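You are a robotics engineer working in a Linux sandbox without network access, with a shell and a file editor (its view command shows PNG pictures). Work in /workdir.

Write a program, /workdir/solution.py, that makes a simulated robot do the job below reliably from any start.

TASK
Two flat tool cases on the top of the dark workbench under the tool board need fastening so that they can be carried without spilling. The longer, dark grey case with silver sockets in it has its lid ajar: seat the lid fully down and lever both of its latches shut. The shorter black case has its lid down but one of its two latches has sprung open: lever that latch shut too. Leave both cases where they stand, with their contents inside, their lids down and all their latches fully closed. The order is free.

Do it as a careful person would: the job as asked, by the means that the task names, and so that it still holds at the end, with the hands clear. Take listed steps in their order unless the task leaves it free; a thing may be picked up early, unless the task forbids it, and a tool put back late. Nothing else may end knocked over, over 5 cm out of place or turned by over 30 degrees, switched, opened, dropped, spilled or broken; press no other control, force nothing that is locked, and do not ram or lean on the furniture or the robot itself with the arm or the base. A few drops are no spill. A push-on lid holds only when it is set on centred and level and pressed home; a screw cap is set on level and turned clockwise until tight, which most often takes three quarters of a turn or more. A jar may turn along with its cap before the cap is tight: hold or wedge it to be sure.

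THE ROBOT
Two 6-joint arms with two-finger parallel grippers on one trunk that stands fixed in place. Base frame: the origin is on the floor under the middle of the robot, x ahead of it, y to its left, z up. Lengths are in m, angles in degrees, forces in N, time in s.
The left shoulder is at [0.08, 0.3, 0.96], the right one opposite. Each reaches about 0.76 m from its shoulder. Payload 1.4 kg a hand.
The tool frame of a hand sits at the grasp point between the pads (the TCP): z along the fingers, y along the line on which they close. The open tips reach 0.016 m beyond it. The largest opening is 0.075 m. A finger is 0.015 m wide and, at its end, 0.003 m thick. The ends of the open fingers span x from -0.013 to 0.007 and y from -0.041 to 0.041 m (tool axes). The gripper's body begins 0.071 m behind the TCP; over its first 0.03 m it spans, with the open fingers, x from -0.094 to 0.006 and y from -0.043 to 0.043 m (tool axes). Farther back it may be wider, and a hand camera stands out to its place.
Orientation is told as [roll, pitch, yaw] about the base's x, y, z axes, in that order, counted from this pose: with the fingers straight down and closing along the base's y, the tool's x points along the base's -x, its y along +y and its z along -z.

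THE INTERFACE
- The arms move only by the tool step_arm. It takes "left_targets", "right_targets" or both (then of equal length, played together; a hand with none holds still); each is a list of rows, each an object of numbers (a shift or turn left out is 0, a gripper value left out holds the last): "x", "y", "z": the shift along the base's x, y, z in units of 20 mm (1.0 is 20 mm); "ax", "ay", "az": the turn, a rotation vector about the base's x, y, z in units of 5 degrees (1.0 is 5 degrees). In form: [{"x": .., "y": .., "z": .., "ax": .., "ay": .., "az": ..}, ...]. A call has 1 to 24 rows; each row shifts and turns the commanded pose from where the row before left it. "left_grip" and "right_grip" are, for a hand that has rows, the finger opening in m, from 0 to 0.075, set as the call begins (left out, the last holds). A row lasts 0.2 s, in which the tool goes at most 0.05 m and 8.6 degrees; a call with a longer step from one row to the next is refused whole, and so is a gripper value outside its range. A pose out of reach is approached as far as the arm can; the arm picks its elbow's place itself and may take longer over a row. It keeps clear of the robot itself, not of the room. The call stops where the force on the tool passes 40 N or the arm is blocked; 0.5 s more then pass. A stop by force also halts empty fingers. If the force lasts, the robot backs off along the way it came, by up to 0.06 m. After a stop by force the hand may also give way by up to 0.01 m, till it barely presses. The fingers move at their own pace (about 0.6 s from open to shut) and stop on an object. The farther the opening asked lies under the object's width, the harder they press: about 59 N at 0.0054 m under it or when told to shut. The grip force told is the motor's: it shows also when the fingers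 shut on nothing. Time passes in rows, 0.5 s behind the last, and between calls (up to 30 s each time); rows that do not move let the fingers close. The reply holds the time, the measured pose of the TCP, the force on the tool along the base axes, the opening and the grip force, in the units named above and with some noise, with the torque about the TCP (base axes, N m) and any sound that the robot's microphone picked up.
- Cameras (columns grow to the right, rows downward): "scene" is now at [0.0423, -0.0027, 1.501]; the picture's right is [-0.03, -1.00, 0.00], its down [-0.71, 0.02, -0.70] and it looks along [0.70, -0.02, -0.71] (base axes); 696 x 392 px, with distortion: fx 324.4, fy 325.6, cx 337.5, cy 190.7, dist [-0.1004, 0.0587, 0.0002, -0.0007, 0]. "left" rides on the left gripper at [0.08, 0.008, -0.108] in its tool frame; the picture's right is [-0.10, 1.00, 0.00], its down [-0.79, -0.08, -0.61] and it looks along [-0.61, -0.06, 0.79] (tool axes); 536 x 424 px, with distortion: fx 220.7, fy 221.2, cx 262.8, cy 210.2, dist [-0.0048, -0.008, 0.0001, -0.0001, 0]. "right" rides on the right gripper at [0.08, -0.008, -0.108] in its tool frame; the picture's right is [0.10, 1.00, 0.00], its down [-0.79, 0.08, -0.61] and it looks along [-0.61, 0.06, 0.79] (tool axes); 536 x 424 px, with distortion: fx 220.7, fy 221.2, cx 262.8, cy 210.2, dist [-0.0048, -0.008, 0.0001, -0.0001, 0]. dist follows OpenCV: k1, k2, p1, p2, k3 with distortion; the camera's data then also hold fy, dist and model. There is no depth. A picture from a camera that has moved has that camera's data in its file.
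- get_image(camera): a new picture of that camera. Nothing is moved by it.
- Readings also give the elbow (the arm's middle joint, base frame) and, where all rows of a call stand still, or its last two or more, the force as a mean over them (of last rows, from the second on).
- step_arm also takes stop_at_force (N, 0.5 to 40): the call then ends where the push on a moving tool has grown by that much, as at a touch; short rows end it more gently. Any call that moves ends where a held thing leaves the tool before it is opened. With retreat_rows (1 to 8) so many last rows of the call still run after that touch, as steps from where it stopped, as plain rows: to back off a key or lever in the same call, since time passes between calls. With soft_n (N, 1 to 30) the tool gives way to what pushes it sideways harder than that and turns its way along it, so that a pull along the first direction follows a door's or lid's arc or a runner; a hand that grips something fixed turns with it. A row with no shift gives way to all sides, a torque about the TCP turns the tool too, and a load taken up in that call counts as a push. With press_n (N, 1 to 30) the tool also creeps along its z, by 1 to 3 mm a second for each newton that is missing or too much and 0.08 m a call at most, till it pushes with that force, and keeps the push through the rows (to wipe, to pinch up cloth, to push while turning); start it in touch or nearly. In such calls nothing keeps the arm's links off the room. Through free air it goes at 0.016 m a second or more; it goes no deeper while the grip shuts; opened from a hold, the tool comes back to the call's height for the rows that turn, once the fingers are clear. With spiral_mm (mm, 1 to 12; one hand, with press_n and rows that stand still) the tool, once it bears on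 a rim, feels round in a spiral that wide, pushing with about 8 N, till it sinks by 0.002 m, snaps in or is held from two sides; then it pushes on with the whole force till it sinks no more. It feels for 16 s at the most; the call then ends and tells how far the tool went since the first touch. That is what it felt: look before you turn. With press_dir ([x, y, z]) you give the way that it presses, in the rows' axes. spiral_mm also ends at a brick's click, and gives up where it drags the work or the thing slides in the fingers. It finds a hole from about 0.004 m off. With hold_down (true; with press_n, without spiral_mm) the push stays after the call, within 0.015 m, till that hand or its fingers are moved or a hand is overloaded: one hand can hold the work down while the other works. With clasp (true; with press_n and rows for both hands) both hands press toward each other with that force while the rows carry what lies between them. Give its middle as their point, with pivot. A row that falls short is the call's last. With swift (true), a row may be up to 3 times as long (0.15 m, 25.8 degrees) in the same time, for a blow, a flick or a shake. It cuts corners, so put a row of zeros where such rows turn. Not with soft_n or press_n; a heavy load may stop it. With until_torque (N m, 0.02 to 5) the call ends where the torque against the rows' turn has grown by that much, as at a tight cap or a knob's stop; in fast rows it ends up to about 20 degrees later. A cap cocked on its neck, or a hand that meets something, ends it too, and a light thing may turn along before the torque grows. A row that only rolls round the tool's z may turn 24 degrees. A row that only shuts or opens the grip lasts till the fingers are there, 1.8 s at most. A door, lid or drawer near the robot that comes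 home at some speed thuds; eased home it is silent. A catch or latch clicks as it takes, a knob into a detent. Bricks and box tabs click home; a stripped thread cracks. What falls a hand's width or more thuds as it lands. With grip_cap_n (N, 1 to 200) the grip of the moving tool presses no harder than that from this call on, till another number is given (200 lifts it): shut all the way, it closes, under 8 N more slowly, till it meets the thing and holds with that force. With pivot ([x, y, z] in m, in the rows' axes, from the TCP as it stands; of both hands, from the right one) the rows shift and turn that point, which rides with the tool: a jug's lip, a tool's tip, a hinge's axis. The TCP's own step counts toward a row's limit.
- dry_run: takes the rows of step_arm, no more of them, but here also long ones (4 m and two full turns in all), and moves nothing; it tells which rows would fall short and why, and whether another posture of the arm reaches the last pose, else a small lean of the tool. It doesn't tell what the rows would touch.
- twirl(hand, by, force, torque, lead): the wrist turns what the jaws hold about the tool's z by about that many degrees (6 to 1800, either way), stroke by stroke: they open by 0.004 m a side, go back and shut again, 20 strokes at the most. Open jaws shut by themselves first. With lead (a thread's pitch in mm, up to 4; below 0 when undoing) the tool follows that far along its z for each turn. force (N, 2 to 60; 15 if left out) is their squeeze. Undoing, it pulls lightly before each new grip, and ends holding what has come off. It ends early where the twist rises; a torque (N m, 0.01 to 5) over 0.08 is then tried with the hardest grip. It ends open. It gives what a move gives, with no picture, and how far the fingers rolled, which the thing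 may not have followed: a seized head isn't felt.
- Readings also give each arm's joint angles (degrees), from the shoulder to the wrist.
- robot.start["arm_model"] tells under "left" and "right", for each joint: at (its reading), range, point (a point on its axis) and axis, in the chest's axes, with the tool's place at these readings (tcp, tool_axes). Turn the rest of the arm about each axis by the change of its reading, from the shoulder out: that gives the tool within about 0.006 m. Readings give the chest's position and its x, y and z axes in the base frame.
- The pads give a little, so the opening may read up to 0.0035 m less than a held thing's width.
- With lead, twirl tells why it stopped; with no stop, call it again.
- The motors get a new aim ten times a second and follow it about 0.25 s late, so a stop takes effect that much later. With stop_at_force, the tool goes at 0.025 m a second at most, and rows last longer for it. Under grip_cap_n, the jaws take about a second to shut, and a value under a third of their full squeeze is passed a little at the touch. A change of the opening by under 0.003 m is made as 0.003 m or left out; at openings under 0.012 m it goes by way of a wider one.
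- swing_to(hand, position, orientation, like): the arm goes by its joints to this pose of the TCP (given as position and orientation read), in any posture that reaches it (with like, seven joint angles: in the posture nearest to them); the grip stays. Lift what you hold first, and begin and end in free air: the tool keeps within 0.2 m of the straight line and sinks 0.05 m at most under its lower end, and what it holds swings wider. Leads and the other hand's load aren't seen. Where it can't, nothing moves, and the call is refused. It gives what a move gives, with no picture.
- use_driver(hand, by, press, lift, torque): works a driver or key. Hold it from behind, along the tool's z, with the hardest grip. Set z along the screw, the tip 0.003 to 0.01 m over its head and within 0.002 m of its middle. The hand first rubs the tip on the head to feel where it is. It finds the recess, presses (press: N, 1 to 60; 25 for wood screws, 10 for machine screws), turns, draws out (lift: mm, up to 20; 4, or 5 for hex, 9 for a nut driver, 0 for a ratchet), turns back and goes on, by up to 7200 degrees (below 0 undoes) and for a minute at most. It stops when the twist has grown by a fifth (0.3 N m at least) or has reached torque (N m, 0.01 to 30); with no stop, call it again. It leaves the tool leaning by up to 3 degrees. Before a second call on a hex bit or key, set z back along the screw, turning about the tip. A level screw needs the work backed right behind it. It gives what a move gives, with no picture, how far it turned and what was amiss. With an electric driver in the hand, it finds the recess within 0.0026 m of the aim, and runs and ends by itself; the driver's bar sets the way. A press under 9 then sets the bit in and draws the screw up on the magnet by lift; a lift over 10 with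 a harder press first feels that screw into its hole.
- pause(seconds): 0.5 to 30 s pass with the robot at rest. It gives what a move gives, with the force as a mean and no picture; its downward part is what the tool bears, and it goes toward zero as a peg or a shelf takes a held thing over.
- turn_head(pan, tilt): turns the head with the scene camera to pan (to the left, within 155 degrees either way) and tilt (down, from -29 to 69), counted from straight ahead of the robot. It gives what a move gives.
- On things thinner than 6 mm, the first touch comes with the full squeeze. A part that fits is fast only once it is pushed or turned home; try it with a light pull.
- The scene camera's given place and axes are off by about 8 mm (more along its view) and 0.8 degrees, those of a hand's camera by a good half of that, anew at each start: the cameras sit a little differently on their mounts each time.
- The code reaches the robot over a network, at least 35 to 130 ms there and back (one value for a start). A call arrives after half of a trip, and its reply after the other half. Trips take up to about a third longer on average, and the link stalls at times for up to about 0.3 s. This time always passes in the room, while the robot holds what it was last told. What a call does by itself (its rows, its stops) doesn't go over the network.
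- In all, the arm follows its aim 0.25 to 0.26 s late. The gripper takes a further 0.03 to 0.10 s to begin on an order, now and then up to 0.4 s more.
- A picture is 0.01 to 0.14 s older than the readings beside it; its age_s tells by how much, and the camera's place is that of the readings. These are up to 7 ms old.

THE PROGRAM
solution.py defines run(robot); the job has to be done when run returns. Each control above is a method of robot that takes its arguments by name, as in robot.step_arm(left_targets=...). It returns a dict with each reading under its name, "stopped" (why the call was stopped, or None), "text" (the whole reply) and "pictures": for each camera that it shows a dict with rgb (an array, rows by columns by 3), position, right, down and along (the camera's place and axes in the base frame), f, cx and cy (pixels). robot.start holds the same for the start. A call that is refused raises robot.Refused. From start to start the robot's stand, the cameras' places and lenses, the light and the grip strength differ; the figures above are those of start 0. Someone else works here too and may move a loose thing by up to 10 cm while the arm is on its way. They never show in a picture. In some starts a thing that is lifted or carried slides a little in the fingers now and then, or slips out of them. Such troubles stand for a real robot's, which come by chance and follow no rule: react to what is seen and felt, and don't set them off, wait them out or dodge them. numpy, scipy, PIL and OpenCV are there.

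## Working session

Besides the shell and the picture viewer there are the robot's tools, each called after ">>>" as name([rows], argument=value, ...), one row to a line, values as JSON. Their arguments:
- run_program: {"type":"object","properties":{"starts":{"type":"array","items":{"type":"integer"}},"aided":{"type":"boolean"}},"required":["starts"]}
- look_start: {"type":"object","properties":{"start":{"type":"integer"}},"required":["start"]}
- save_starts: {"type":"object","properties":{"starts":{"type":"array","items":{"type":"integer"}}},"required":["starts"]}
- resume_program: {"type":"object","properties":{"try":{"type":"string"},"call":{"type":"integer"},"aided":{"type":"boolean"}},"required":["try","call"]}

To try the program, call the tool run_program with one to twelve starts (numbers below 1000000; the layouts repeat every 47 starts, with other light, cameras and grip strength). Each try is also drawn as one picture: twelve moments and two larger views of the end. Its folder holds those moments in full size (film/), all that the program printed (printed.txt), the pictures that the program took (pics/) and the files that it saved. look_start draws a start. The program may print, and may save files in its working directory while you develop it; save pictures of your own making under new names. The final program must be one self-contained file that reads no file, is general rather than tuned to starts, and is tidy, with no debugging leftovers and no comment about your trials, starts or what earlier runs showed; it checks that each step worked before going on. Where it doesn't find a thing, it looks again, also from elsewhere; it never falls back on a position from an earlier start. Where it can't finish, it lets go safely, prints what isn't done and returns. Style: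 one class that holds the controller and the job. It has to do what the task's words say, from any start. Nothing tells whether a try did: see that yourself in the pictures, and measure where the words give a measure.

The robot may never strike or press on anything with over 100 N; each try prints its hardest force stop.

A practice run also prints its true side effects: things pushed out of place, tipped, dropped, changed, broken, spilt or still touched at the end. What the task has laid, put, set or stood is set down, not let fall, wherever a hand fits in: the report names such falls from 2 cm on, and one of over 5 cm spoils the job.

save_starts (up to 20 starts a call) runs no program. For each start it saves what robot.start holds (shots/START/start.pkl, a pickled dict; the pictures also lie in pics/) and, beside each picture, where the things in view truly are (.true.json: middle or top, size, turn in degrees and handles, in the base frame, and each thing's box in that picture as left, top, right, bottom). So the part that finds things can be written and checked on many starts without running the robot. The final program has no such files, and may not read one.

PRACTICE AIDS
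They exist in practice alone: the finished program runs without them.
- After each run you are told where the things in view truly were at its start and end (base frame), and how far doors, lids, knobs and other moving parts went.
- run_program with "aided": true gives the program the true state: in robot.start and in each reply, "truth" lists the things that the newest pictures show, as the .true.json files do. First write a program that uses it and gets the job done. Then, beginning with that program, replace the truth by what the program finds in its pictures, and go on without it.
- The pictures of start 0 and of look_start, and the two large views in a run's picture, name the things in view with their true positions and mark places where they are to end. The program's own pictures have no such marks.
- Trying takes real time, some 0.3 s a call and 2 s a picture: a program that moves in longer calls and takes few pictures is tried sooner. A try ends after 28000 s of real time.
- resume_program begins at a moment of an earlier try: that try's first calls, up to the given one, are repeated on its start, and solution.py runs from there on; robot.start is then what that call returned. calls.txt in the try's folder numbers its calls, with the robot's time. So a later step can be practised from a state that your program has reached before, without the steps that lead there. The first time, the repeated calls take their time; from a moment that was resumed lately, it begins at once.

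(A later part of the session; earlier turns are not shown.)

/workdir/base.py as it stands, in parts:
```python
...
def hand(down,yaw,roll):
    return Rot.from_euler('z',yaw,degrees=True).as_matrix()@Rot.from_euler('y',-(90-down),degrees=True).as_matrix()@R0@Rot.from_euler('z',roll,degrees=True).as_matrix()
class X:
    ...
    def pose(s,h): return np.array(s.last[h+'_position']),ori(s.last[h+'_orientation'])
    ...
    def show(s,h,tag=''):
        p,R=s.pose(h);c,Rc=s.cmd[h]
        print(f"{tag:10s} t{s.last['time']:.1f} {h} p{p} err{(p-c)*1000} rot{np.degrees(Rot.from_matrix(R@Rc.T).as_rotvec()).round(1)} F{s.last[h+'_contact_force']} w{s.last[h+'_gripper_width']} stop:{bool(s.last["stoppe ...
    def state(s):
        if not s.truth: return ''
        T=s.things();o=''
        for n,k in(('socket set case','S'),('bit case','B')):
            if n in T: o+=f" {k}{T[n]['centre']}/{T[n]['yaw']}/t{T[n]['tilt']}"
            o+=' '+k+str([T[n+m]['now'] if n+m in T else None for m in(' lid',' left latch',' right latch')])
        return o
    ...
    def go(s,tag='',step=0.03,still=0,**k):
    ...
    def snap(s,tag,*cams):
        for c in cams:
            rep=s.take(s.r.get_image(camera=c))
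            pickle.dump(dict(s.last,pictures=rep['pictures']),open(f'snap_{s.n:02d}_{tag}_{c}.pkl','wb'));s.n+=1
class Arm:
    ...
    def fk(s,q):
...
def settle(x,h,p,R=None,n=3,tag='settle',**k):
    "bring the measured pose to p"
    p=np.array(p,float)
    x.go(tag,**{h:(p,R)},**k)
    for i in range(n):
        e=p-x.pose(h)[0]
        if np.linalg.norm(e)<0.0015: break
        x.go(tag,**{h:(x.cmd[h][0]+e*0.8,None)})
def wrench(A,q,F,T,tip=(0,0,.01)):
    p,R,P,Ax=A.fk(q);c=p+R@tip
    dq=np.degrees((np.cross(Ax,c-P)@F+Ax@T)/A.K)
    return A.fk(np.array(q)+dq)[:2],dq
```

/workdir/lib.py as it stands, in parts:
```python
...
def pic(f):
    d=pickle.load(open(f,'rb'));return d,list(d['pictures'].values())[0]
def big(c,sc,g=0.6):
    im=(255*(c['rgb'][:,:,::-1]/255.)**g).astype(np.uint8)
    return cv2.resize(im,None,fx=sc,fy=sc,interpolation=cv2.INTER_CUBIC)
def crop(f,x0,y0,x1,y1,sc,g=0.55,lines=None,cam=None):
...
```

View /workdir/v/a.png

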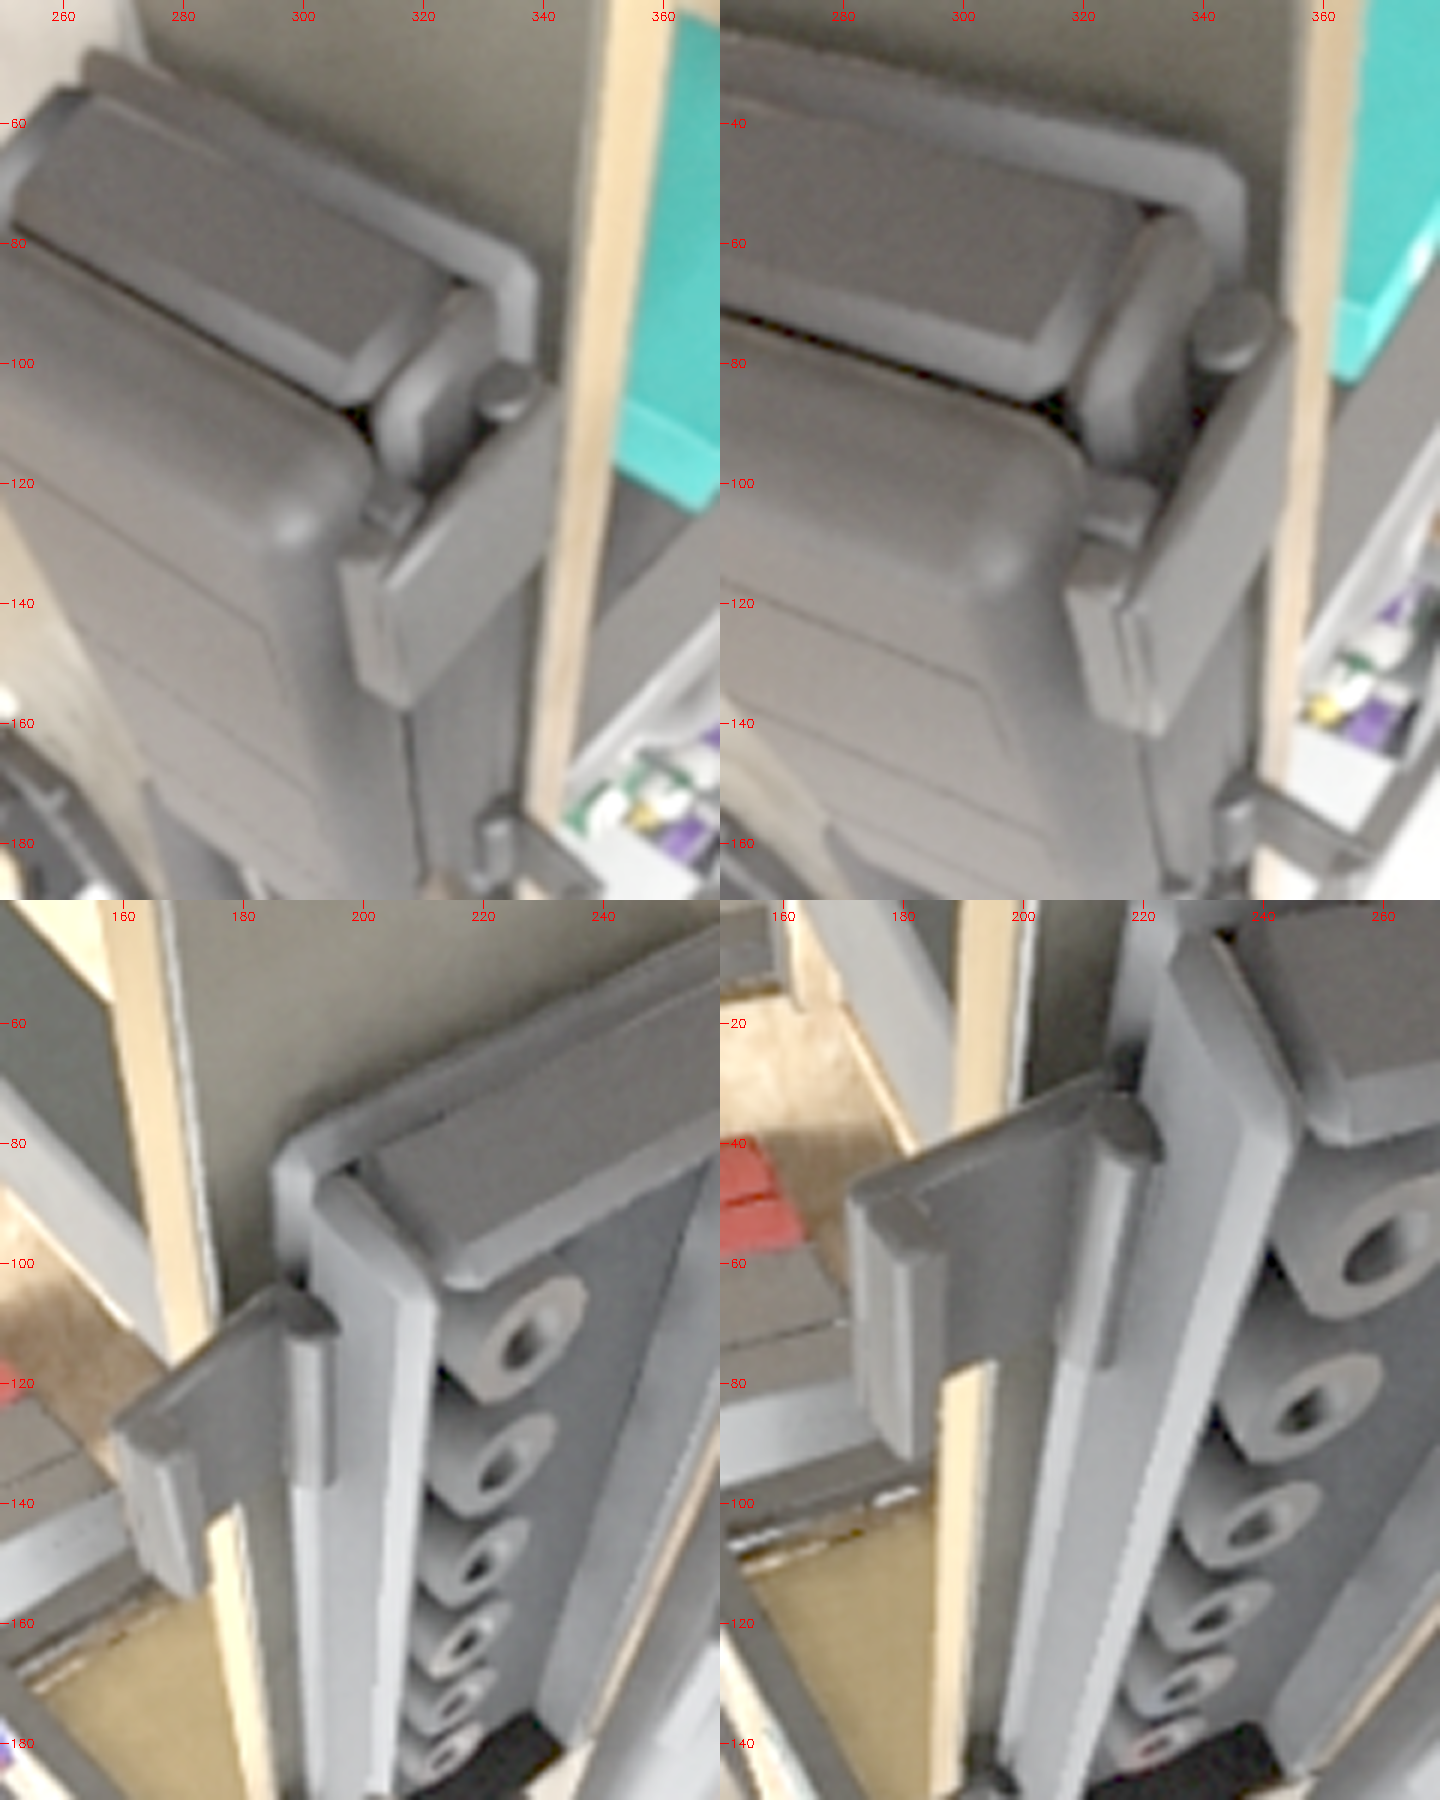

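```bash
cd /workdir; python - <<'E'
s=open('base.py').read()
s=s.replace('''        print(f"{tag:10s} t{s.last['time']:.1f} {h} p{p} err{(p-c)*1000} rot''','''        print(f"{tag:8s} {h[0]} p{p} e{((p-c)*1000).round(0)} r''')
s=s.replace('''stop:{bool(s.last["stopped"])}"''','''"''')
s=s.replace("def state(s):\n","which='S'\n    def state(s):\n")
s=s.replace("            if n in T: o+=","            if k not in s.which: continue\n            if n in T: o+=")
open('base.py','w').write(s)
E
cat > exp.py <<'E'
def run(robot):
    x=X(robot)
    x.go('up1',left=((.40,.3,1.0),hand(45,0,0)))
    x.go('up2',left=((.47,.2,1.08),hand(0,-10,0)),left_grip=0.)
    x.go('low',left=((.52,.155,1.06),hand(0,-10,0)))
    x.go('in',left=((.55,.155,1.06),hand(0,-10,0)))
    x.go('lift',left=((.55,.155,1.135),None),step=0.005)
    for xx in np.arange(.553,.575,.003):
        x.go('push',left=((xx,.155,1.13),None),step=0.003)
    x.snap('end','left')
    x.go('back',left=((.53,.155,1.13),None))
E
cat base.py exp.py > solution.py
```

```text
(no output)
```

>>> run_program(starts=[0], aided=true)

```text
start 0: the program ran to its end; ended at 18 s after 15 calls; force stops 0; side effects: none; picture: runs/013_start0/film.png
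truly, at the start (base frame, m): bit case left latch middle [0.564, -0.13, 1.087], turned to 80.0 degrees (shut 0.0, open 80.0); socket set case lid middle [0.646, 0.05, 1.136], turned to 29.7 degrees (shut 0.0, open 105.0); socket set case left latch middle [0.57, 0.146, 1.087], turned to 80.0 degrees (shut 0.0, open 80.0); socket set case right latch middle [0.57, -0.046, 1.087], turned to 80.0 degrees (shut 0.0, open 80.0); bit case right latch middle [0.576, -0.27, 1.105], turned to 0.0 degrees (shut 0.0, open 80.0); bit case middle [0.622, -0.2, 1.091], turned -90.0 degrees; quarter-inch socket middle [0.614, 0.155, 1.092], turned -90.0 degrees; bit case lid middle [0.623, -0.2, 1.116], turned to -0.0 degrees (shut 0.0, open 105.0); quarter-inch socket middle [0.614, 0.125, 1.092], turned -90.0 degrees; quarter-inch socket middle [0.614, 0.095, 1.092], turned -90.0 degrees; quarter-inch socket middle [0.614, 0.065, 1.092], turned -90.0 degrees; glove tub middle [0.7, 0.207, 0.665], turned -90.0 degrees; socket set case middle [0.632, 0.05, 1.089], turned -90.0 degrees; quarter-inch socket middle [0.614, 0.035, 1.092], turned -90.0 degrees; patch kit case right latch middle [0.718, 0.415, 1.1], turned to 0.0 degrees (shut 0.0, open 80.0); pannier bag middle [0.78, 0.387, 0.764], turned -90.0 degrees
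truly, at the end (base frame, m): bit case left latch middle [0.564, -0.13, 1.087], turned to 80.0 degrees (shut 0.0, open 80.0); socket set case lid middle [0.656, 0.048, 1.136], turned to 29.6 degrees (shut 0.0, open 105.0); socket set case left latch middle [0.597, 0.148, 1.105], turned to 8.3 degrees (shut 0.0, open 80.0); socket set case right latch middle [0.573, -0.043, 1.087], turned to 80.0 degrees (shut 0.0, open 80.0); quarter-inch socket middle [0.63, 0.154, 1.092], turned -93.0 degrees; quarter-inch socket middle [0.628, 0.125, 1.092], turned -93.0 degrees; quarter-inch socket middle [0.626, 0.095, 1.092], turned -94.0 degrees; quarter-inch socket middle [0.624, 0.065, 1.092], turned -94.0 degrees; quarter-inch socket middle [0.623, 0.035, 1.092], turned -94.0 degrees; socket set case middle [0.642, 0.048, 1.089], turned -94.0 degrees; quarter-inch socket middle [0.621, 0.005, 1.092], turned -94.0 degrees; bit case right latch middle [0.576, -0.27, 1.105], turned to 0.0 degrees (shut 0.0, open 80.0); patch kit case right latch middle [0.718, 0.415, 1.1], turned to 0.0 degrees (shut 0.0, open 80.0); bit case middle [0.622, -0.2, 1.091], turned -90.0 degrees; bit case lid middle [0.623, -0.2, 1.116], turned to -0.0 degrees (shut 0.0, open 105.0); patch kit case lid middle [0.754, 0.458, 1.107], turned to -0.0 degrees (shut 0.0, open 105.0)
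truly, parts that move: bit case left latch turns from 0 (shut) to 80 (open) degrees: 80 at the start, 80 to 80 on the way, 80 at the end; socket set case lid turns from 0 (shut) to 105 (open) degrees: 29.7 at the start, 29.6 to 29.7 on the way, 29.6 at the end; socket set case left latch turns from 0 (shut) to 80 (open) degrees: 80 at the start, 8.2 to 80 on the way, 8.3 at the end; socket set case right latch turns from 0 (shut) to 80 (open) degrees: 80 at the start, 80 to 80 on the way, 80 at the end; bit case right latch turns from 0 (shut) to 80 (open) degrees: 0 at the start, 0 to 0 on the way, 0 at the end; bit case lid turns from 0 (shut) to 105 (open) degrees: -0 at the start, -0 to -0 on the way, -0 at the end; patch kit case right latch turns from 0 (shut) to 80 (open) degrees: 0 at the start, 0 to 0 on the way, 0 at the end; patch kit case left latch turns from 0 (shut) to 80 (open) degrees: 0 at the start, 0 to 0 on the way, 0 at the end
up1      l p[0.3997 0.3002 0.9984] e[-0.  0. -2.] r[-0.1  0.6  0.1] F[4.4, -0.5, 1.8] w0.0749  []  S[0.632, 0.05, 1.089]/-90.0/t0 S[29.7, 80.0, 80.0]
up2      l p[0.4697 0.2015 1.0829] e[-0.  2.  3.] r[-0.5  0.1  0.1] F[1.4, 1.9, 1.5] w0.0  []  S[0.632, 0.05, 1.089]/-90.0/t0 S[29.7, 80.0, 80.0]
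low      l p[0.516  0.1571 1.0589] e[-4.  2. -1.] r[-0.2  0.6 -0.1] F[-6.3, 3.2, -0.8] w0.0  []  S[0.632, 0.05, 1.089]/-90.0/t0 S[29.7, 80.0, 80.0]
in       l p[0.5465 0.1544 1.0627] e[-4. -1.  3.] r[-0.5 -0.2  0.1] F[-4.7, 1.6, 1.2] w0.0  []  S[0.632, 0.05, 1.089]/-90.0/t0 S[29.7, 80.0, 80.0]
lift     l p[0.5503 0.1542 1.1149] e[  0.  -1. -20.] r[0.6 2.7 0.2] F[-1.4, -0.9, -3.1] w0.0  []  S[0.633, 0.05, 1.089]/-90.0/t0 S[29.7, 25.9, 80.0]
push     l p[0.5507 0.1541 1.1154] e[ -2.  -1. -15.] r[0.6 2.5 0.2] F[-2.4, -0.1, -2.2] w0.0  []  S[0.633, 0.05, 1.089]/-90.0/t0 S[29.7, 23.9, 80.0]
push     l p[0.5522 0.1546 1.1191] e[ -4.  -0. -11.] r[ 0.4  2.1 -0. ] F[-6.2, 0.9, -2.4] w0.0  []  S[0.633, 0.05, 1.089]/-90.0/t0 S[29.7, 17.4, 80.0]
push     l p[0.5543 0.1548 1.1216] e[-5. -0. -8.] r[0.3 1.8 0.1] F[-5.8, -0.9, -1.4] w0.0  []  S[0.633, 0.05, 1.089]/-90.0/t0 S[29.7, 11.2, 80.0]
push     l p[0.5576 0.1548 1.1226] e[-4. -0. -7.] r[0.2 1.6 0.2] F[-4.8, 1.1, -2.7] w0.0  []  S[0.634, 0.05, 1.089]/-91.0/t0 S[29.7, 8.2, 80.0]
push     l p[0.5608 0.155  1.1236] e[-4.  0. -6.] r[ 0.2  1.4 -0. ] F[-4.6, 0.5, -2.5] w0.0  []  S[0.636, 0.05, 1.089]/-92.0/t0 S[29.7, 8.2, 80.0]
push     l p[0.5647 0.1547 1.1244] e[-3. -0. -6.] r[0.1 1.2 0.2] F[-6.2, 1.3, -2.1] w0.0  []  S[0.639, 0.049, 1.089]/-93.0/t0 S[29.7, 8.2, 80.0]
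push     l p[0.5674 0.155  1.1251] e[-4.  0. -5.] r[0.1 1.1 0.1] F[-4.3, 0.3, -1.5] w0.0  []  S[0.64, 0.049, 1.089]/-93.0/t0 S[29.7, 8.3, 80.0]
push     l p[0.5704 0.1547 1.1259] e[-4. -0. -4.] r[0.  1.  0.2] F[-5.4, 1.5, -1.8] w0.0  []  S[0.642, 0.048, 1.089]/-94.0/t0 S[29.6, 8.2, 80.0]
back     l p[0.5325 0.1541 1.1252] e[ 2. -1. -5.] r[-0.   0.9 -0.1] F[5.5, -1.7, 2.8] w0.0  []  S[0.642, 0.048, 1.089]/-94.0/t0 S[29.6, 8.3, 80.0]
```

```bash
cd /workdir; cat > exp.py <<'E'
def run(robot):
    x=X(robot);A=Arm(robot,'left')
    x.go('back',left=((.50,.15,1.125),hand(0,0,45)),left_grip=0.05)
    x.go('back',left=((.51,.15,1.125),hand(0,0,90)))
    settle(x,'left',(.545,.147,1.122),n=2)
    x.snap('a','left')
    settle(x,'left',(.557,.147,1.122),step=0.004,n=2)
    x.snap('b','left')
    print(x.last['left_joint angles'])
E
cat base.py exp.py > solution.py
```

```text
(no output)
```

>>> resume_program(try="runs/009_start0", call=11, aided=true)

```text
start 0: the program ran to its end; ended at 32 s after 10 calls; force stops 0; side effects: socket set case lid is still touched; picture: runs/014_start0/film.png
truly, at the start (base frame, m): bit case left latch middle [0.564, -0.13, 1.087], turned to 80.0 degrees (shut 0.0, open 80.0); socket set case lid middle [0.646, 0.05, 1.136], turned to 29.7 degrees (shut 0.0, open 105.0); socket set case left latch middle [0.57, 0.146, 1.087], turned to 80.0 degrees (shut 0.0, open 80.0); socket set case right latch middle [0.57, -0.046, 1.087], turned to 80.0 degrees (shut 0.0, open 80.0); bit case right latch middle [0.576, -0.27, 1.105], turned to 0.0 degrees (shut 0.0, open 80.0); bit case middle [0.622, -0.2, 1.091], turned -90.0 degrees; quarter-inch socket middle [0.614, 0.155, 1.092], turned -90.0 degrees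; bit case lid middle [0.623, -0.2, 1.116], turned to -0.0 degrees (shut 0.0, open 105.0); quarter-inch socket middle [0.614, 0.125, 1.092], turned -90.0 degrees; quarter-inch socket middle [0.614, 0.095, 1.092], turned -90.0 degrees; quarter-inch socket middle [0.614, 0.065, 1.092], turned -90.0 degrees; glove tub middle [0.7, 0.207, 0.665], turned -90.0 degrees; socket set case middle [0.632, 0.05, 1.089], turned -90.0 degrees; quarter-inch socket middle [0.614, 0.035, 1.092], turned -90.0 degrees; patch kit case right latch middle [0.718, 0.415, 1.1], turned to 0.0 degrees (shut 0.0, open 80.0); pannier bag middle [0.78, 0.387, 0.764], turned -90.0 degrees
truly, at the end (base frame, m): socket set case lid middle [0.636, 0.051, 1.115], turned to -0.0 degrees (shut 0.0, open 105.0); socket set case left latch middle [0.583, 0.147, 1.105], turned to 8.3 degrees (shut 0.0, open 80.0); socket set case right latch middle [0.57, -0.045, 1.087], turned to 80.0 degrees (shut 0.0, open 80.0); quarter-inch socket middle [0.616, 0.156, 1.092], turned -91.0 degrees; socket set case middle [0.634, 0.051, 1.089], turned -91.0 degrees; quarter-inch socket middle [0.616, 0.066, 1.092], turned -91.0 degrees; quarter-inch socket middle [0.616, 0.096, 1.092], turned -91.0 degrees; bit case lid middle [0.623, -0.2, 1.116], turned to -0.0 degrees (shut 0.0, open 105.0); bit case middle [0.622, -0.2, 1.091], turned -90.0 degrees; bit case right latch middle [0.576, -0.27, 1.105], turned to 0.0 degrees (shut 0.0, open 80.0); patch kit case right latch middle [0.718, 0.415, 1.1], turned to 0.0 degrees (shut 0.0, open 80.0); patch kit case lid middle [0.754, 0.458, 1.107], turned to -0.0 degrees (shut 0.0, open 105.0); patch kit case middle [0.752, 0.457, 1.087], turned -82.0 degrees; patch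 kit case left latch middle [0.708, 0.489, 1.1], turned to 0.0 degrees (shut 0.0, open 80.0); tyre glue bottle middle [0.98, 0.275, 1.117], turned -90.0 degrees; spoke box middle [0.78, 0.137, 0.728], turned -90.0 degrees
truly, parts that move: bit case left latch turns from 0 (shut) to 80 (open) degrees: 80 at the start, 80 to 80 on the way, 80 at the end; socket set case lid turns from 0 (shut) to 105 (open) degrees: 29.7 at the start, -0 to 29.7 on the way, -0 at the end; socket set case left latch turns from 0 (shut) to 80 (open) degrees: 80 at the start, 8.3 to 80 on the way, 8.3 at the end; socket set case right latch turns from 0 (shut) to 80 (open) degrees: 80 at the start, 80 to 80 on the way, 80 at the end; bit case right latch turns from 0 (shut) to 80 (open) degrees: 0 at the start, 0 to 0 on the way, 0 at the end; bit case lid turns from 0 (shut) to 105 (open) degrees: -0 at the start, -0 to -0 on the way, -0 at the end; patch kit case right latch turns from 0 (shut) to 80 (open) degrees: 0 at the start, 0 to 0 on the way, 0 at the end; patch kit case lid turns from 0 (shut) to 105 (open) degrees: -0 at the start, -0 to -0 on the way, -0 at the end
back     l p[0.4978 0.1529 1.1318] e[-2.  3.  7.] r[-0.4 -0.6 -1. ] F[1.6, 1.8, 2.9] w0.0499  []  S[0.634, 0.051, 1.089]/-91.0/t0 S[-0.0, 8.3, 80.0]
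back     l p[0.5085 0.1534 1.1334] e[-2.  3.  8.] r[-0.6 -0.1 -0.8] F[-0.6, 0.4, 4.3] w0.0499  []  S[0.634, 0.051, 1.089]/-91.0/t0 S[-0.0, 8.3, 80.0]
settle   l p[0.5394 0.1495 1.1258] e[-6.  3.  4.] r[-0.4  0.1 -0.8] F[-4.6, 2.4, -1.2] w0.0499  []  S[0.634, 0.051, 1.089]/-91.0/t0 S[-0.0, 8.3, 80.0]
settle   l p[0.5452 0.147  1.1196] e[-4.  2.  1.] r[-0.1  0.6 -0.8] F[-3.9, 0.2, -1.1] w0.0499  []  S[0.634, 0.051, 1.089]/-91.0/t0 S[-0.0, 8.3, 80.0]
settle   l p[0.5455 0.1467 1.1221] e[-4.  2.  1.] r[-0.2  0.4 -0.8] F[-3.2, 1.2, -1.1] w0.0499  []  S[0.634, 0.051, 1.089]/-91.0/t0 S[-0.0, 8.3, 80.0]
settle   l p[0.5522 0.1493 1.1265] e[-5.  2.  4.] r[-0.5  0.  -0.7] F[-5.4, 1.9, -1.1] w0.0499  []  S[0.634, 0.051, 1.089]/-91.0/t0 S[-0.0, 8.3, 80.0]
settle   l p[0.5555 0.1474 1.1219] e[-5.  2.  3.] r[-0.2  0.4 -0.7] F[-3.9, 2.1, -1.0] w0.0499  []  S[0.634, 0.051, 1.089]/-91.0/t0 S[-0.0, 8.3, 80.0]
settle   l p[0.557  0.1475 1.1235] e[-5.  3.  5.] r[-0.4  0.1 -0.7] F[-6.3, 2.0, -0.7] w0.0499  []  S[0.634, 0.051, 1.089]/-91.0/t0 S[-0.0, 8.3, 80.0]
[30.5, 12.0, 0.0, 113.6, -35.4, 119.8, -89.6]
```

```bash
cd /workdir; python -c "
from lib import *
r='runs/014_start0/'
d,c=pic(r+'snap_01_b_left.pkl')
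a=big(c,1.9,.5);b=crop(r+'snap_01_b_left.pkl',180,120,360,280,5,g=.45)
cv2.imwrite('v/a.png',np.hstack([a[:800],b]))"
```

```text
(no output)
```

View /workdir/v/a.png

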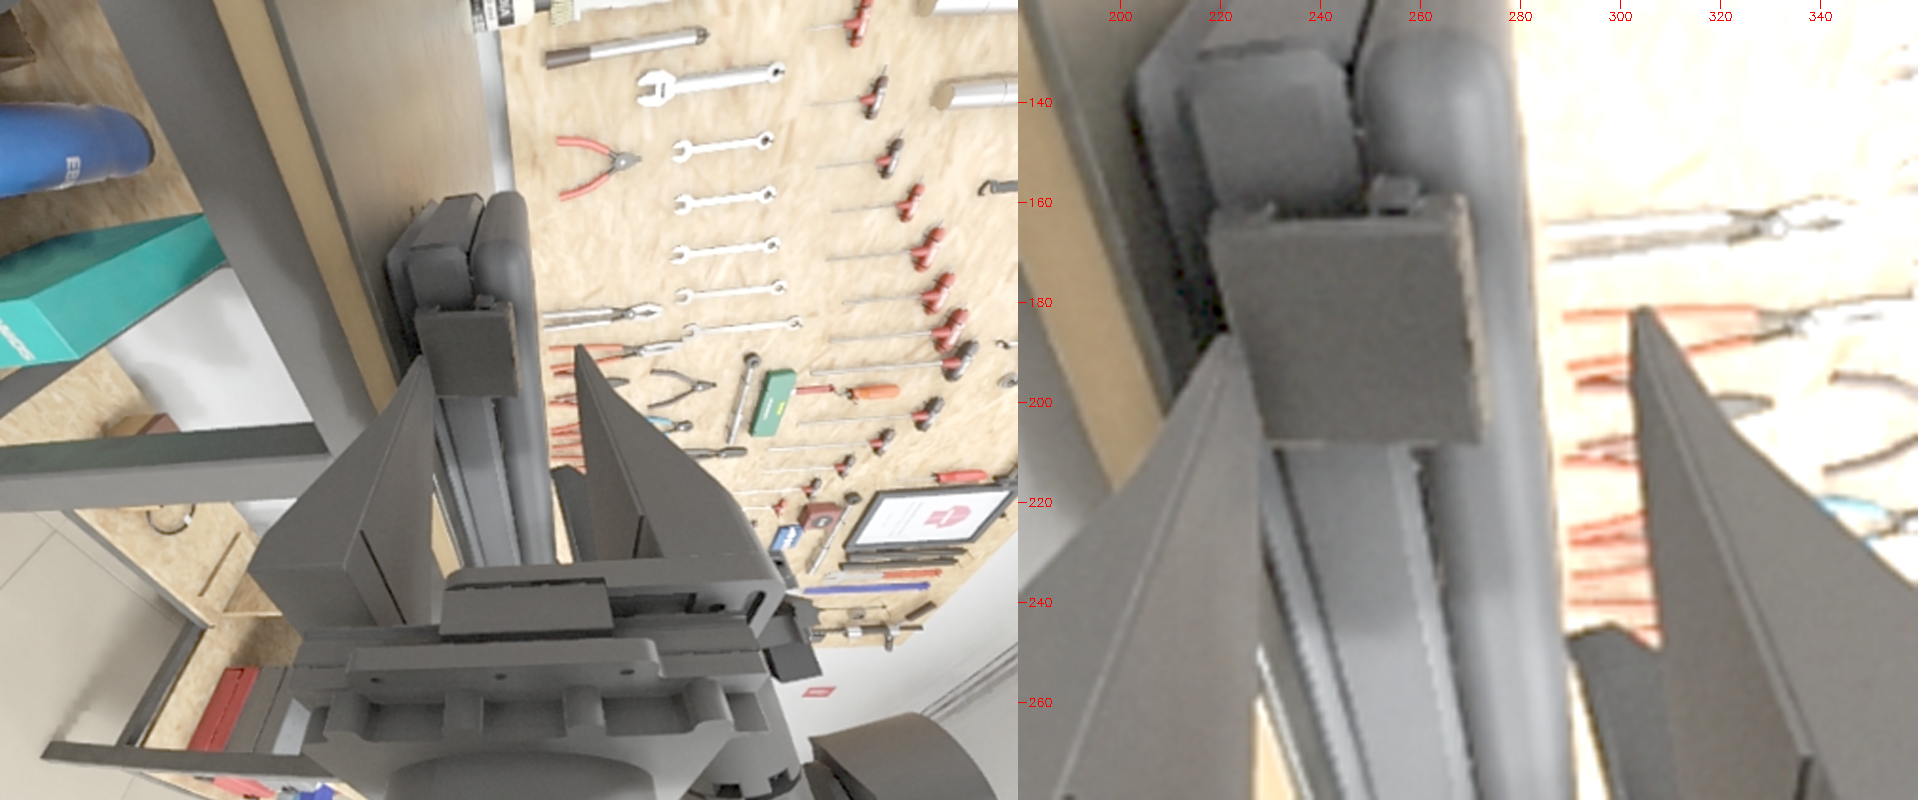

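```bash
cd /workdir; cat > exp.py <<'E'
def run(robot):
    x=X(robot);A=Arm(robot,'left')
    x.cmd['left']=(x.pose('left')[0]+[.005,-.003,-.005],hand(0,0,90))
    settle(x,'left',(.557,.147,1.118),step=0.004,n=1)
    settle(x,'left',(.567,.147,1.118),step=0.003,n=1)
    x.snap('straddle','left')
    c=x.cmd['left'][0]
    x.go('pinch',left=(c-[0,0,.006],None),left_grip=0.,still=6);print(x.last['left_gripper_force'])
    x.snap('pinched','left')
    q=x.last['left_joint angles']
    for t in np.arange(0.2,2.7,0.2):
        (p,R),dq=wrench(A,q,np.array([0,0,-min(2,t*3)]),np.array([0,t,0]))
        rep=x.go('T%.1f'%t,left=(p,R),step=0.005,still=1);print(np.round(np.array(rep['left_joint angles'])-q,1),rep['left_torque'])
        if 'click' in rep['text'] or rep['stopped']: break
    x.snap('twisted','left')
    x.go('unload',left=A.fk(x.last['left_joint angles'])[:2])
    x.go('open',left=(x.cmd['left'][0],None),left_grip=0.045,still=3)
    x.go('back',left=((.54,.15,1.122),None))
E
cat base.py exp.py > solution.py
```

```text
(no output)
```

>>> resume_program(try="runs/014_start0", call=21, aided=true)

```text
start 0: the program ran to its end; ended at 57 s after 24 calls; force stops 0; side effects: socket set case lid is still touched; picture: runs/015_start0/film.png
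truly, at the start (base frame, m): bit case left latch middle [0.564, -0.13, 1.087], turned to 80.0 degrees (shut 0.0, open 80.0); socket set case lid middle [0.646, 0.05, 1.136], turned to 29.7 degrees (shut 0.0, open 105.0); socket set case left latch middle [0.57, 0.146, 1.087], turned to 80.0 degrees (shut 0.0, open 80.0); socket set case right latch middle [0.57, -0.046, 1.087], turned to 80.0 degrees (shut 0.0, open 80.0); bit case right latch middle [0.576, -0.27, 1.105], turned to 0.0 degrees (shut 0.0, open 80.0); bit case middle [0.622, -0.2, 1.091], turned -90.0 degrees; quarter-inch socket middle [0.614, 0.155, 1.092], turned -90.0 degrees; bit case lid middle [0.623, -0.2, 1.116], turned to -0.0 degrees (shut 0.0, open 105.0); quarter-inch socket middle [0.614, 0.125, 1.092], turned -90.0 degrees; quarter-inch socket middle [0.614, 0.095, 1.092], turned -90.0 degrees; quarter-inch socket middle [0.614, 0.065, 1.092], turned -90.0 degrees; glove tub middle [0.7, 0.207, 0.665], turned -90.0 degrees; socket set case middle [0.632, 0.05, 1.089], turned -90.0 degrees; quarter-inch socket middle [0.614, 0.035, 1.092], turned -90.0 degrees; patch kit case right latch middle [0.718, 0.415, 1.1], turned to 0.0 degrees (shut 0.0, open 80.0); pannier bag middle [0.78, 0.387, 0.764], turned -90.0 degrees
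truly, at the end (base frame, m): socket set case lid middle [0.647, 0.047, 1.115], turned to -0.0 degrees (shut 0.0, open 105.0); socket set case left latch middle [0.599, 0.148, 1.103], turned to 18.5 degrees (shut 0.0, open 80.0); socket set case right latch middle [0.574, -0.043, 1.087], turned to 80.0 degrees (shut 0.0, open 80.0); socket set case middle [0.645, 0.047, 1.089], turned -95.0 degrees; bit case lid middle [0.623, -0.2, 1.116], turned to -0.0 degrees (shut 0.0, open 105.0); bit case middle [0.622, -0.2, 1.091], turned -90.0 degrees; bit case right latch middle [0.576, -0.27, 1.105], turned to 0.0 degrees (shut 0.0, open 80.0); patch kit case right latch middle [0.718, 0.415, 1.1], turned to 0.0 degrees (shut 0.0, open 80.0); patch kit case lid middle [0.754, 0.458, 1.107], turned to -0.0 degrees (shut 0.0, open 105.0); patch kit case middle [0.752, 0.457, 1.087], turned -82.0 degrees; patch kit case left latch middle [0.708, 0.489, 1.1], turned to 0.0 degrees (shut 0.0, open 80.0); tyre glue bottle middle [0.98, 0.275, 1.117], turned -90.0 degrees; saddle bag middle [0.68, 0.579, 1.095], turned -80.0 degrees; spoke box middle [0.78, 0.137, 0.728], turned -90.0 degrees
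truly, parts that move: bit case left latch turns from 0 (shut) to 80 (open) degrees: 80 at the start, 80 to 80 on the way, 80 at the end; socket set case lid turns from 0 (shut) to 105 (open) degrees: 29.7 at the start, -0 to 29.7 on the way, -0 at the end; socket set case left latch turns from 0 (shut) to 80 (open) degrees: 80 at the start, 8.3 to 80 on the way, 18.5 at the end; socket set case right latch turns from 0 (shut) to 80 (open) degrees: 80 at the start, 80 to 80 on the way, 80 at the end; bit case right latch turns from 0 (shut) to 80 (open) degrees: 0 at the start, 0 to 0 on the way, 0 at the end; bit case lid turns from 0 (shut) to 105 (open) degrees: -0 at the start, -0 to -0 on the way, -0 at the end; patch kit case right latch turns from 0 (shut) to 80 (open) degrees: 0 at the start, 0 to 0 on the way, 0 at the end; patch kit case lid turns from 0 (shut) to 105 (open) degrees: -0 at the start, -0 to -0 on the way, -0 at the end
0.8     l p[0.5648 0.15   1.0916] e[-1.  1.  8.] r[-0.5 -0.5 -0.7] F[1.3, -0.9, 0.0] w0.0  []  S[0.645, 0.047, 1.089]/-95.0/t0 S[-0.0, 21.9, 80.0]
[-0.3  0.   0.   1.3  6.8 -0.8  0.6] [0.01, -0.07, 0.03]
T1.0     l p[0.5646 0.1499 1.0903] e[-1.  1. 12.] r[-0.8 -1.3 -0.7] F[-0.2, -1.2, 1.1] w0.0  []  S[0.645, 0.047, 1.089]/-95.0/t0 S[-0.0, 21.9, 80.0]
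[-0.2  0.   0.   1.3  7.1 -0.8  0.5] [-0.01, 0.06, 0.05]
T1.2     l p[0.5647 0.1502 1.0902] e[-1.  1. 18.] r[-1.4 -2.3 -0.7] F[0.7, -1.8, 2.0] w0.0  []  S[0.645, 0.047, 1.089]/-95.0/t0 S[-0.0, 21.9, 80.0]
[-0.3  0.   0.   1.3  7.2 -0.9  0.5] [0.03, 0.06, 0.1]
T1.4     l p[0.5647 0.15   1.09  ] e[ 0.  0. 23.] r[-1.9 -3.3 -0.7] F[0.6, -1.5, 2.4] w0.0  []  S[0.645, 0.047, 1.089]/-95.0/t0 S[-0.0, 21.9, 80.0]
[-0.3  0.   0.   1.3  7.3 -0.8  0.4] [0.01, -0.02, 0.09]
T1.6     l p[0.5648 0.1502 1.0898] e[ 1. -0. 28.] r[-2.2 -4.3 -0.9] F[0.8, -1.5, 2.3] w0.0  []  S[0.645, 0.047, 1.089]/-95.0/t0 S[-0.0, 21.9, 80.0]
[-0.3  0.   0.   1.3  7.4 -0.9  0.2] [-0.07, -0.07, 0.12]
T1.8     l p[0.5646 0.1502 1.0894] e[ 1. -1. 33.] r[-2.7 -5.3 -0.9] F[0.5, -1.3, 2.5] w0.0  []  S[0.645, 0.047, 1.089]/-95.0/t0 S[-0.0, 21.9, 80.0]
[-0.3  0.   0.   1.3  7.5 -0.9  0.1] [-0.07, -0.08, 0.07]
T2.0     l p[0.5646 0.1501 1.0892] e[ 2. -1. 38.] r[-3.  -6.2 -1. ] F[1.9, -1.6, 3.5] w0.0  []  S[0.645, 0.047, 1.089]/-95.0/t0 S[-0.0, 21.9, 80.0]
[-0.3  0.   0.   1.2  7.8 -1.  -0.1] [-0.04, -0.1, 0.1]
T2.2     l p[0.5645 0.1501 1.0889] e[ 3. -2. 43.] r[-3.6 -7.1 -1. ] F[1.3, -2.3, 3.1] w0.0  []  S[0.645, 0.047, 1.089]/-95.0/t0 S[-0.0, 21.9, 80.0]
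[-0.3 -0.1  0.   1.2  8.  -1.  -0.1] [-0.06, -0.11, 0.03]
T2.4     l p[0.5649 0.15   1.0887] e[ 5. -3. 48.] r[-3.9 -7.8 -1.3] F[1.5, -1.2, 3.8] w0.0  []  S[0.645, 0.047, 1.089]/-95.0/t0 S[-0.0, 21.9, 80.0]
[-0.4 -0.2  0.   1.   8.7 -1.2 -0.3] [-0.08, -0.11, -0.06]
T2.6     l p[0.5649 0.15   1.0886] e[ 6. -3. 53.] r[-4.2 -8.7 -1.3] F[0.8, -0.7, 4.9] w0.0  []  S[0.645, 0.047, 1.089]/-95.0/t0 S[-0.0, 21.9, 80.0]
[-0.4 -0.2  0.   1.   9.  -1.3 -0.5] [-0.08, -0.1, 0.08]
unload   l p[0.5649 0.15   1.0915] e[ 0. -0.  4.] r[-0.2 -0.4 -0.7] F[4.0, -2.6, -0.9] w0.0  []  S[0.645, 0.047, 1.089]/-95.0/t0 S[-0.0, 21.9, 80.0]
open     l p[0.5654 0.1491 1.1128] e[ 1. -1. 25.] r[-1.9 -4.2 -0.9] F[2.3, -2.6, 2.0] w0.0451  []  S[0.645, 0.047, 1.089]/-95.0/t0 S[-0.0, 18.5, 80.0]
back     l p[0.5411 0.1504 1.1249] e[1. 0. 3.] r[ 0.   0.1 -0.9] F[7.4, -3.7, 0.4] w0.0454  []  S[0.645, 0.047, 1.089]/-95.0/t0 S[-0.0, 18.5, 80.0]
```

```bash
cd /workdir; head -12 runs/015_start0/printed.txt | cut -c1-200; python -c "
from lib import *
r='runs/015_start0/'
ims=[crop(r+f,180,120,360,280,4,g=.45) for f in ['snap_00_straddle_left.pkl','snap_01_pinched_left.pkl']]
cv2.imwrite('v/a.png',np.hstack(ims))"
```

```text
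settle   l p[0.556  0.148  1.1201] e[-1.  1.  2.] r[-0.1  0.5 -0.7] F[2.5, -2.0, 0.2] w0.0499  []  S[0.634, 0.051, 1.089]/-91.0/t0 S[-0.0, 8.3, 80.0]
settle   l p[0.5561 0.1481 1.1203] e[-2.  2.  4.] r[-0.2  0.4 -0.7] F[1.1, -0.9, 1.7] w0.0499  []  S[0.634, 0.051, 1.089]/-91.0/t0 S[-0.0, 8.3, 80.0]
settle   l p[0.561  0.1504 1.1217] e[-6.  3.  4.] r[-0.3  0.3 -0.7] F[-6.9, 3.0, -1.8] w0.0499  []  S[0.634, 0.051, 1.089]/-91.0/t0 S[-0.0, 8.4, 80.0]
settle   l p[0.5644 0.1498 1.1213] e[-7.  6.  6.] r[-0.4  0.1 -0.1] F[-6.6, 3.0, 0.7] w0.0496  []  S[0.636, 0.05, 1.089]/-92.0/t0 S[-0.0, 11.7, 80.0]
pinch    l p[0.5666 0.1482 1.1245] e[-5.  4. 15.] r[-0.7 -1.4 -0.7] F[-3.6, 1.6, 1.3] w0.0  []  S[0.645, 0.047, 1.089]/-95.0/t0 S[-0.0, 22.0, 80.0]
31.5
T0.2     l p[0.5659 0.1484 1.1134] e[-1.  0.  0.] r[ 0.2  0.1 -0.6] F[4.1, -3.5, -1.1] w0.0  []  S[0.645, 0.047, 1.089]/-95.0/t0 S[-0.0, 21.9, 80.0]
[-0.1 -0.1  0.   0.8  1.8 -0.7  0. ] [-0.01, -0.02, 0.08]
T0.4     l p[0.5665 0.1496 1.1054] e[-0.  1.  3.] r[-0.   0.1 -0.6] F[2.0, -1.2, -0.5] w0.0  []  S[0.645, 0.047, 1.089]/-95.0/t0 S[-0.0, 21.9, 80.0]
[-0.3 -0.1  0.   0.8  4.  -0.8  0.3] [-0.06, -0.05, 0.05]
T0.6     l p[0.5653 0.1495 1.097 ] e[-1.  1.  6.] r[-0.2 -0.3 -0.6] F[1.7, -1.1, 0.4] w0.0  []  S[0.645, 0.047, 1.089]/-95.0/t0 S[-0.0, 21.9, 80.0]
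[-0.2  0.   0.   1.1  5.6 -0.8  0.4] [0.0, -0.01, -0.01]
```

View /workdir/v/a.png

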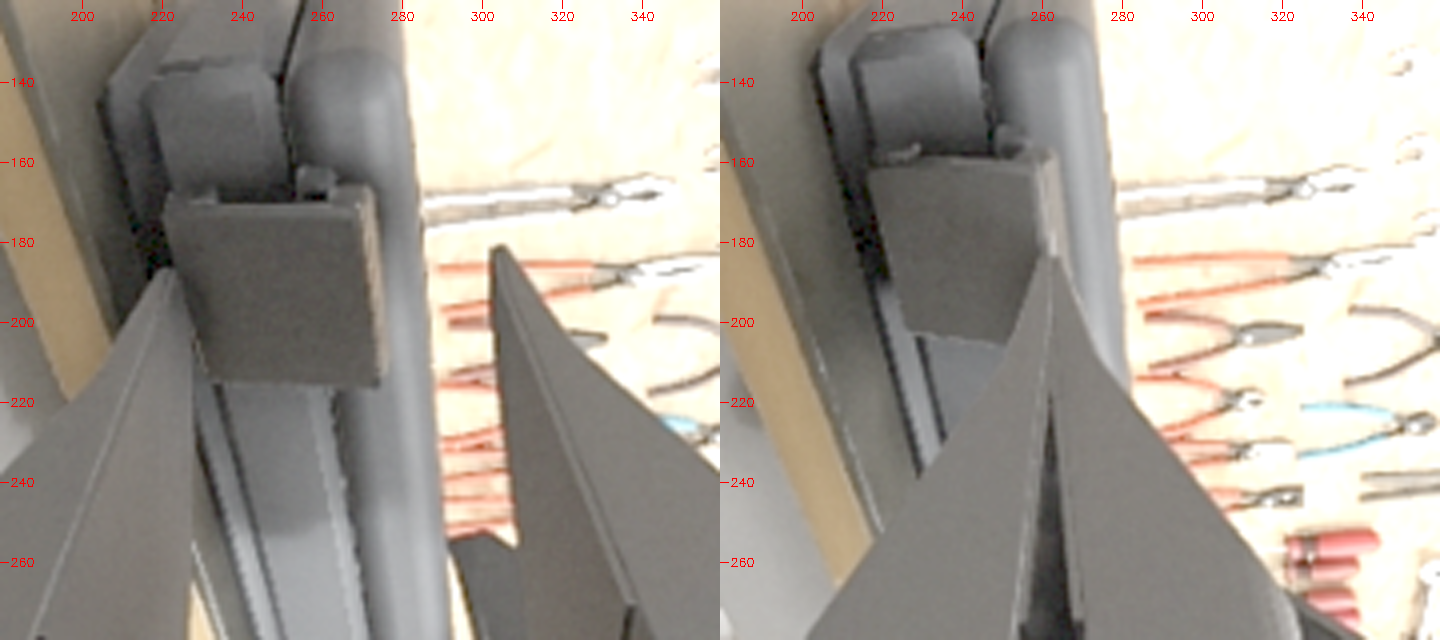

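```bash
cd /workdir; cat > exp.py <<'E'
def run(robot):
    x=X(robot);A=Arm(robot,'left')
    x.cmd['left']=(x.pose('left')[0]+[.0044,-.0009,-.005],hand(0,0,0))
    q=x.last['left_joint angles']
    for t in np.arange(0.4,3.3,0.3):
        (p,R),dq=wrench(A,q,np.array([0,0,-min(1,t*3)]),np.array([0,t,0]))
        rep=x.go('T%.1f'%t,left=(p,R),step=0.005,still=1);print(np.round(np.array(rep['left_joint angles'])-q,1),rep['left_torque'])
        if 'click' in rep['text'] or rep['stopped']: break
    x.snap('twisted','left')
E
cat base.py exp.py > solution.py
```

```text
(no output)
```

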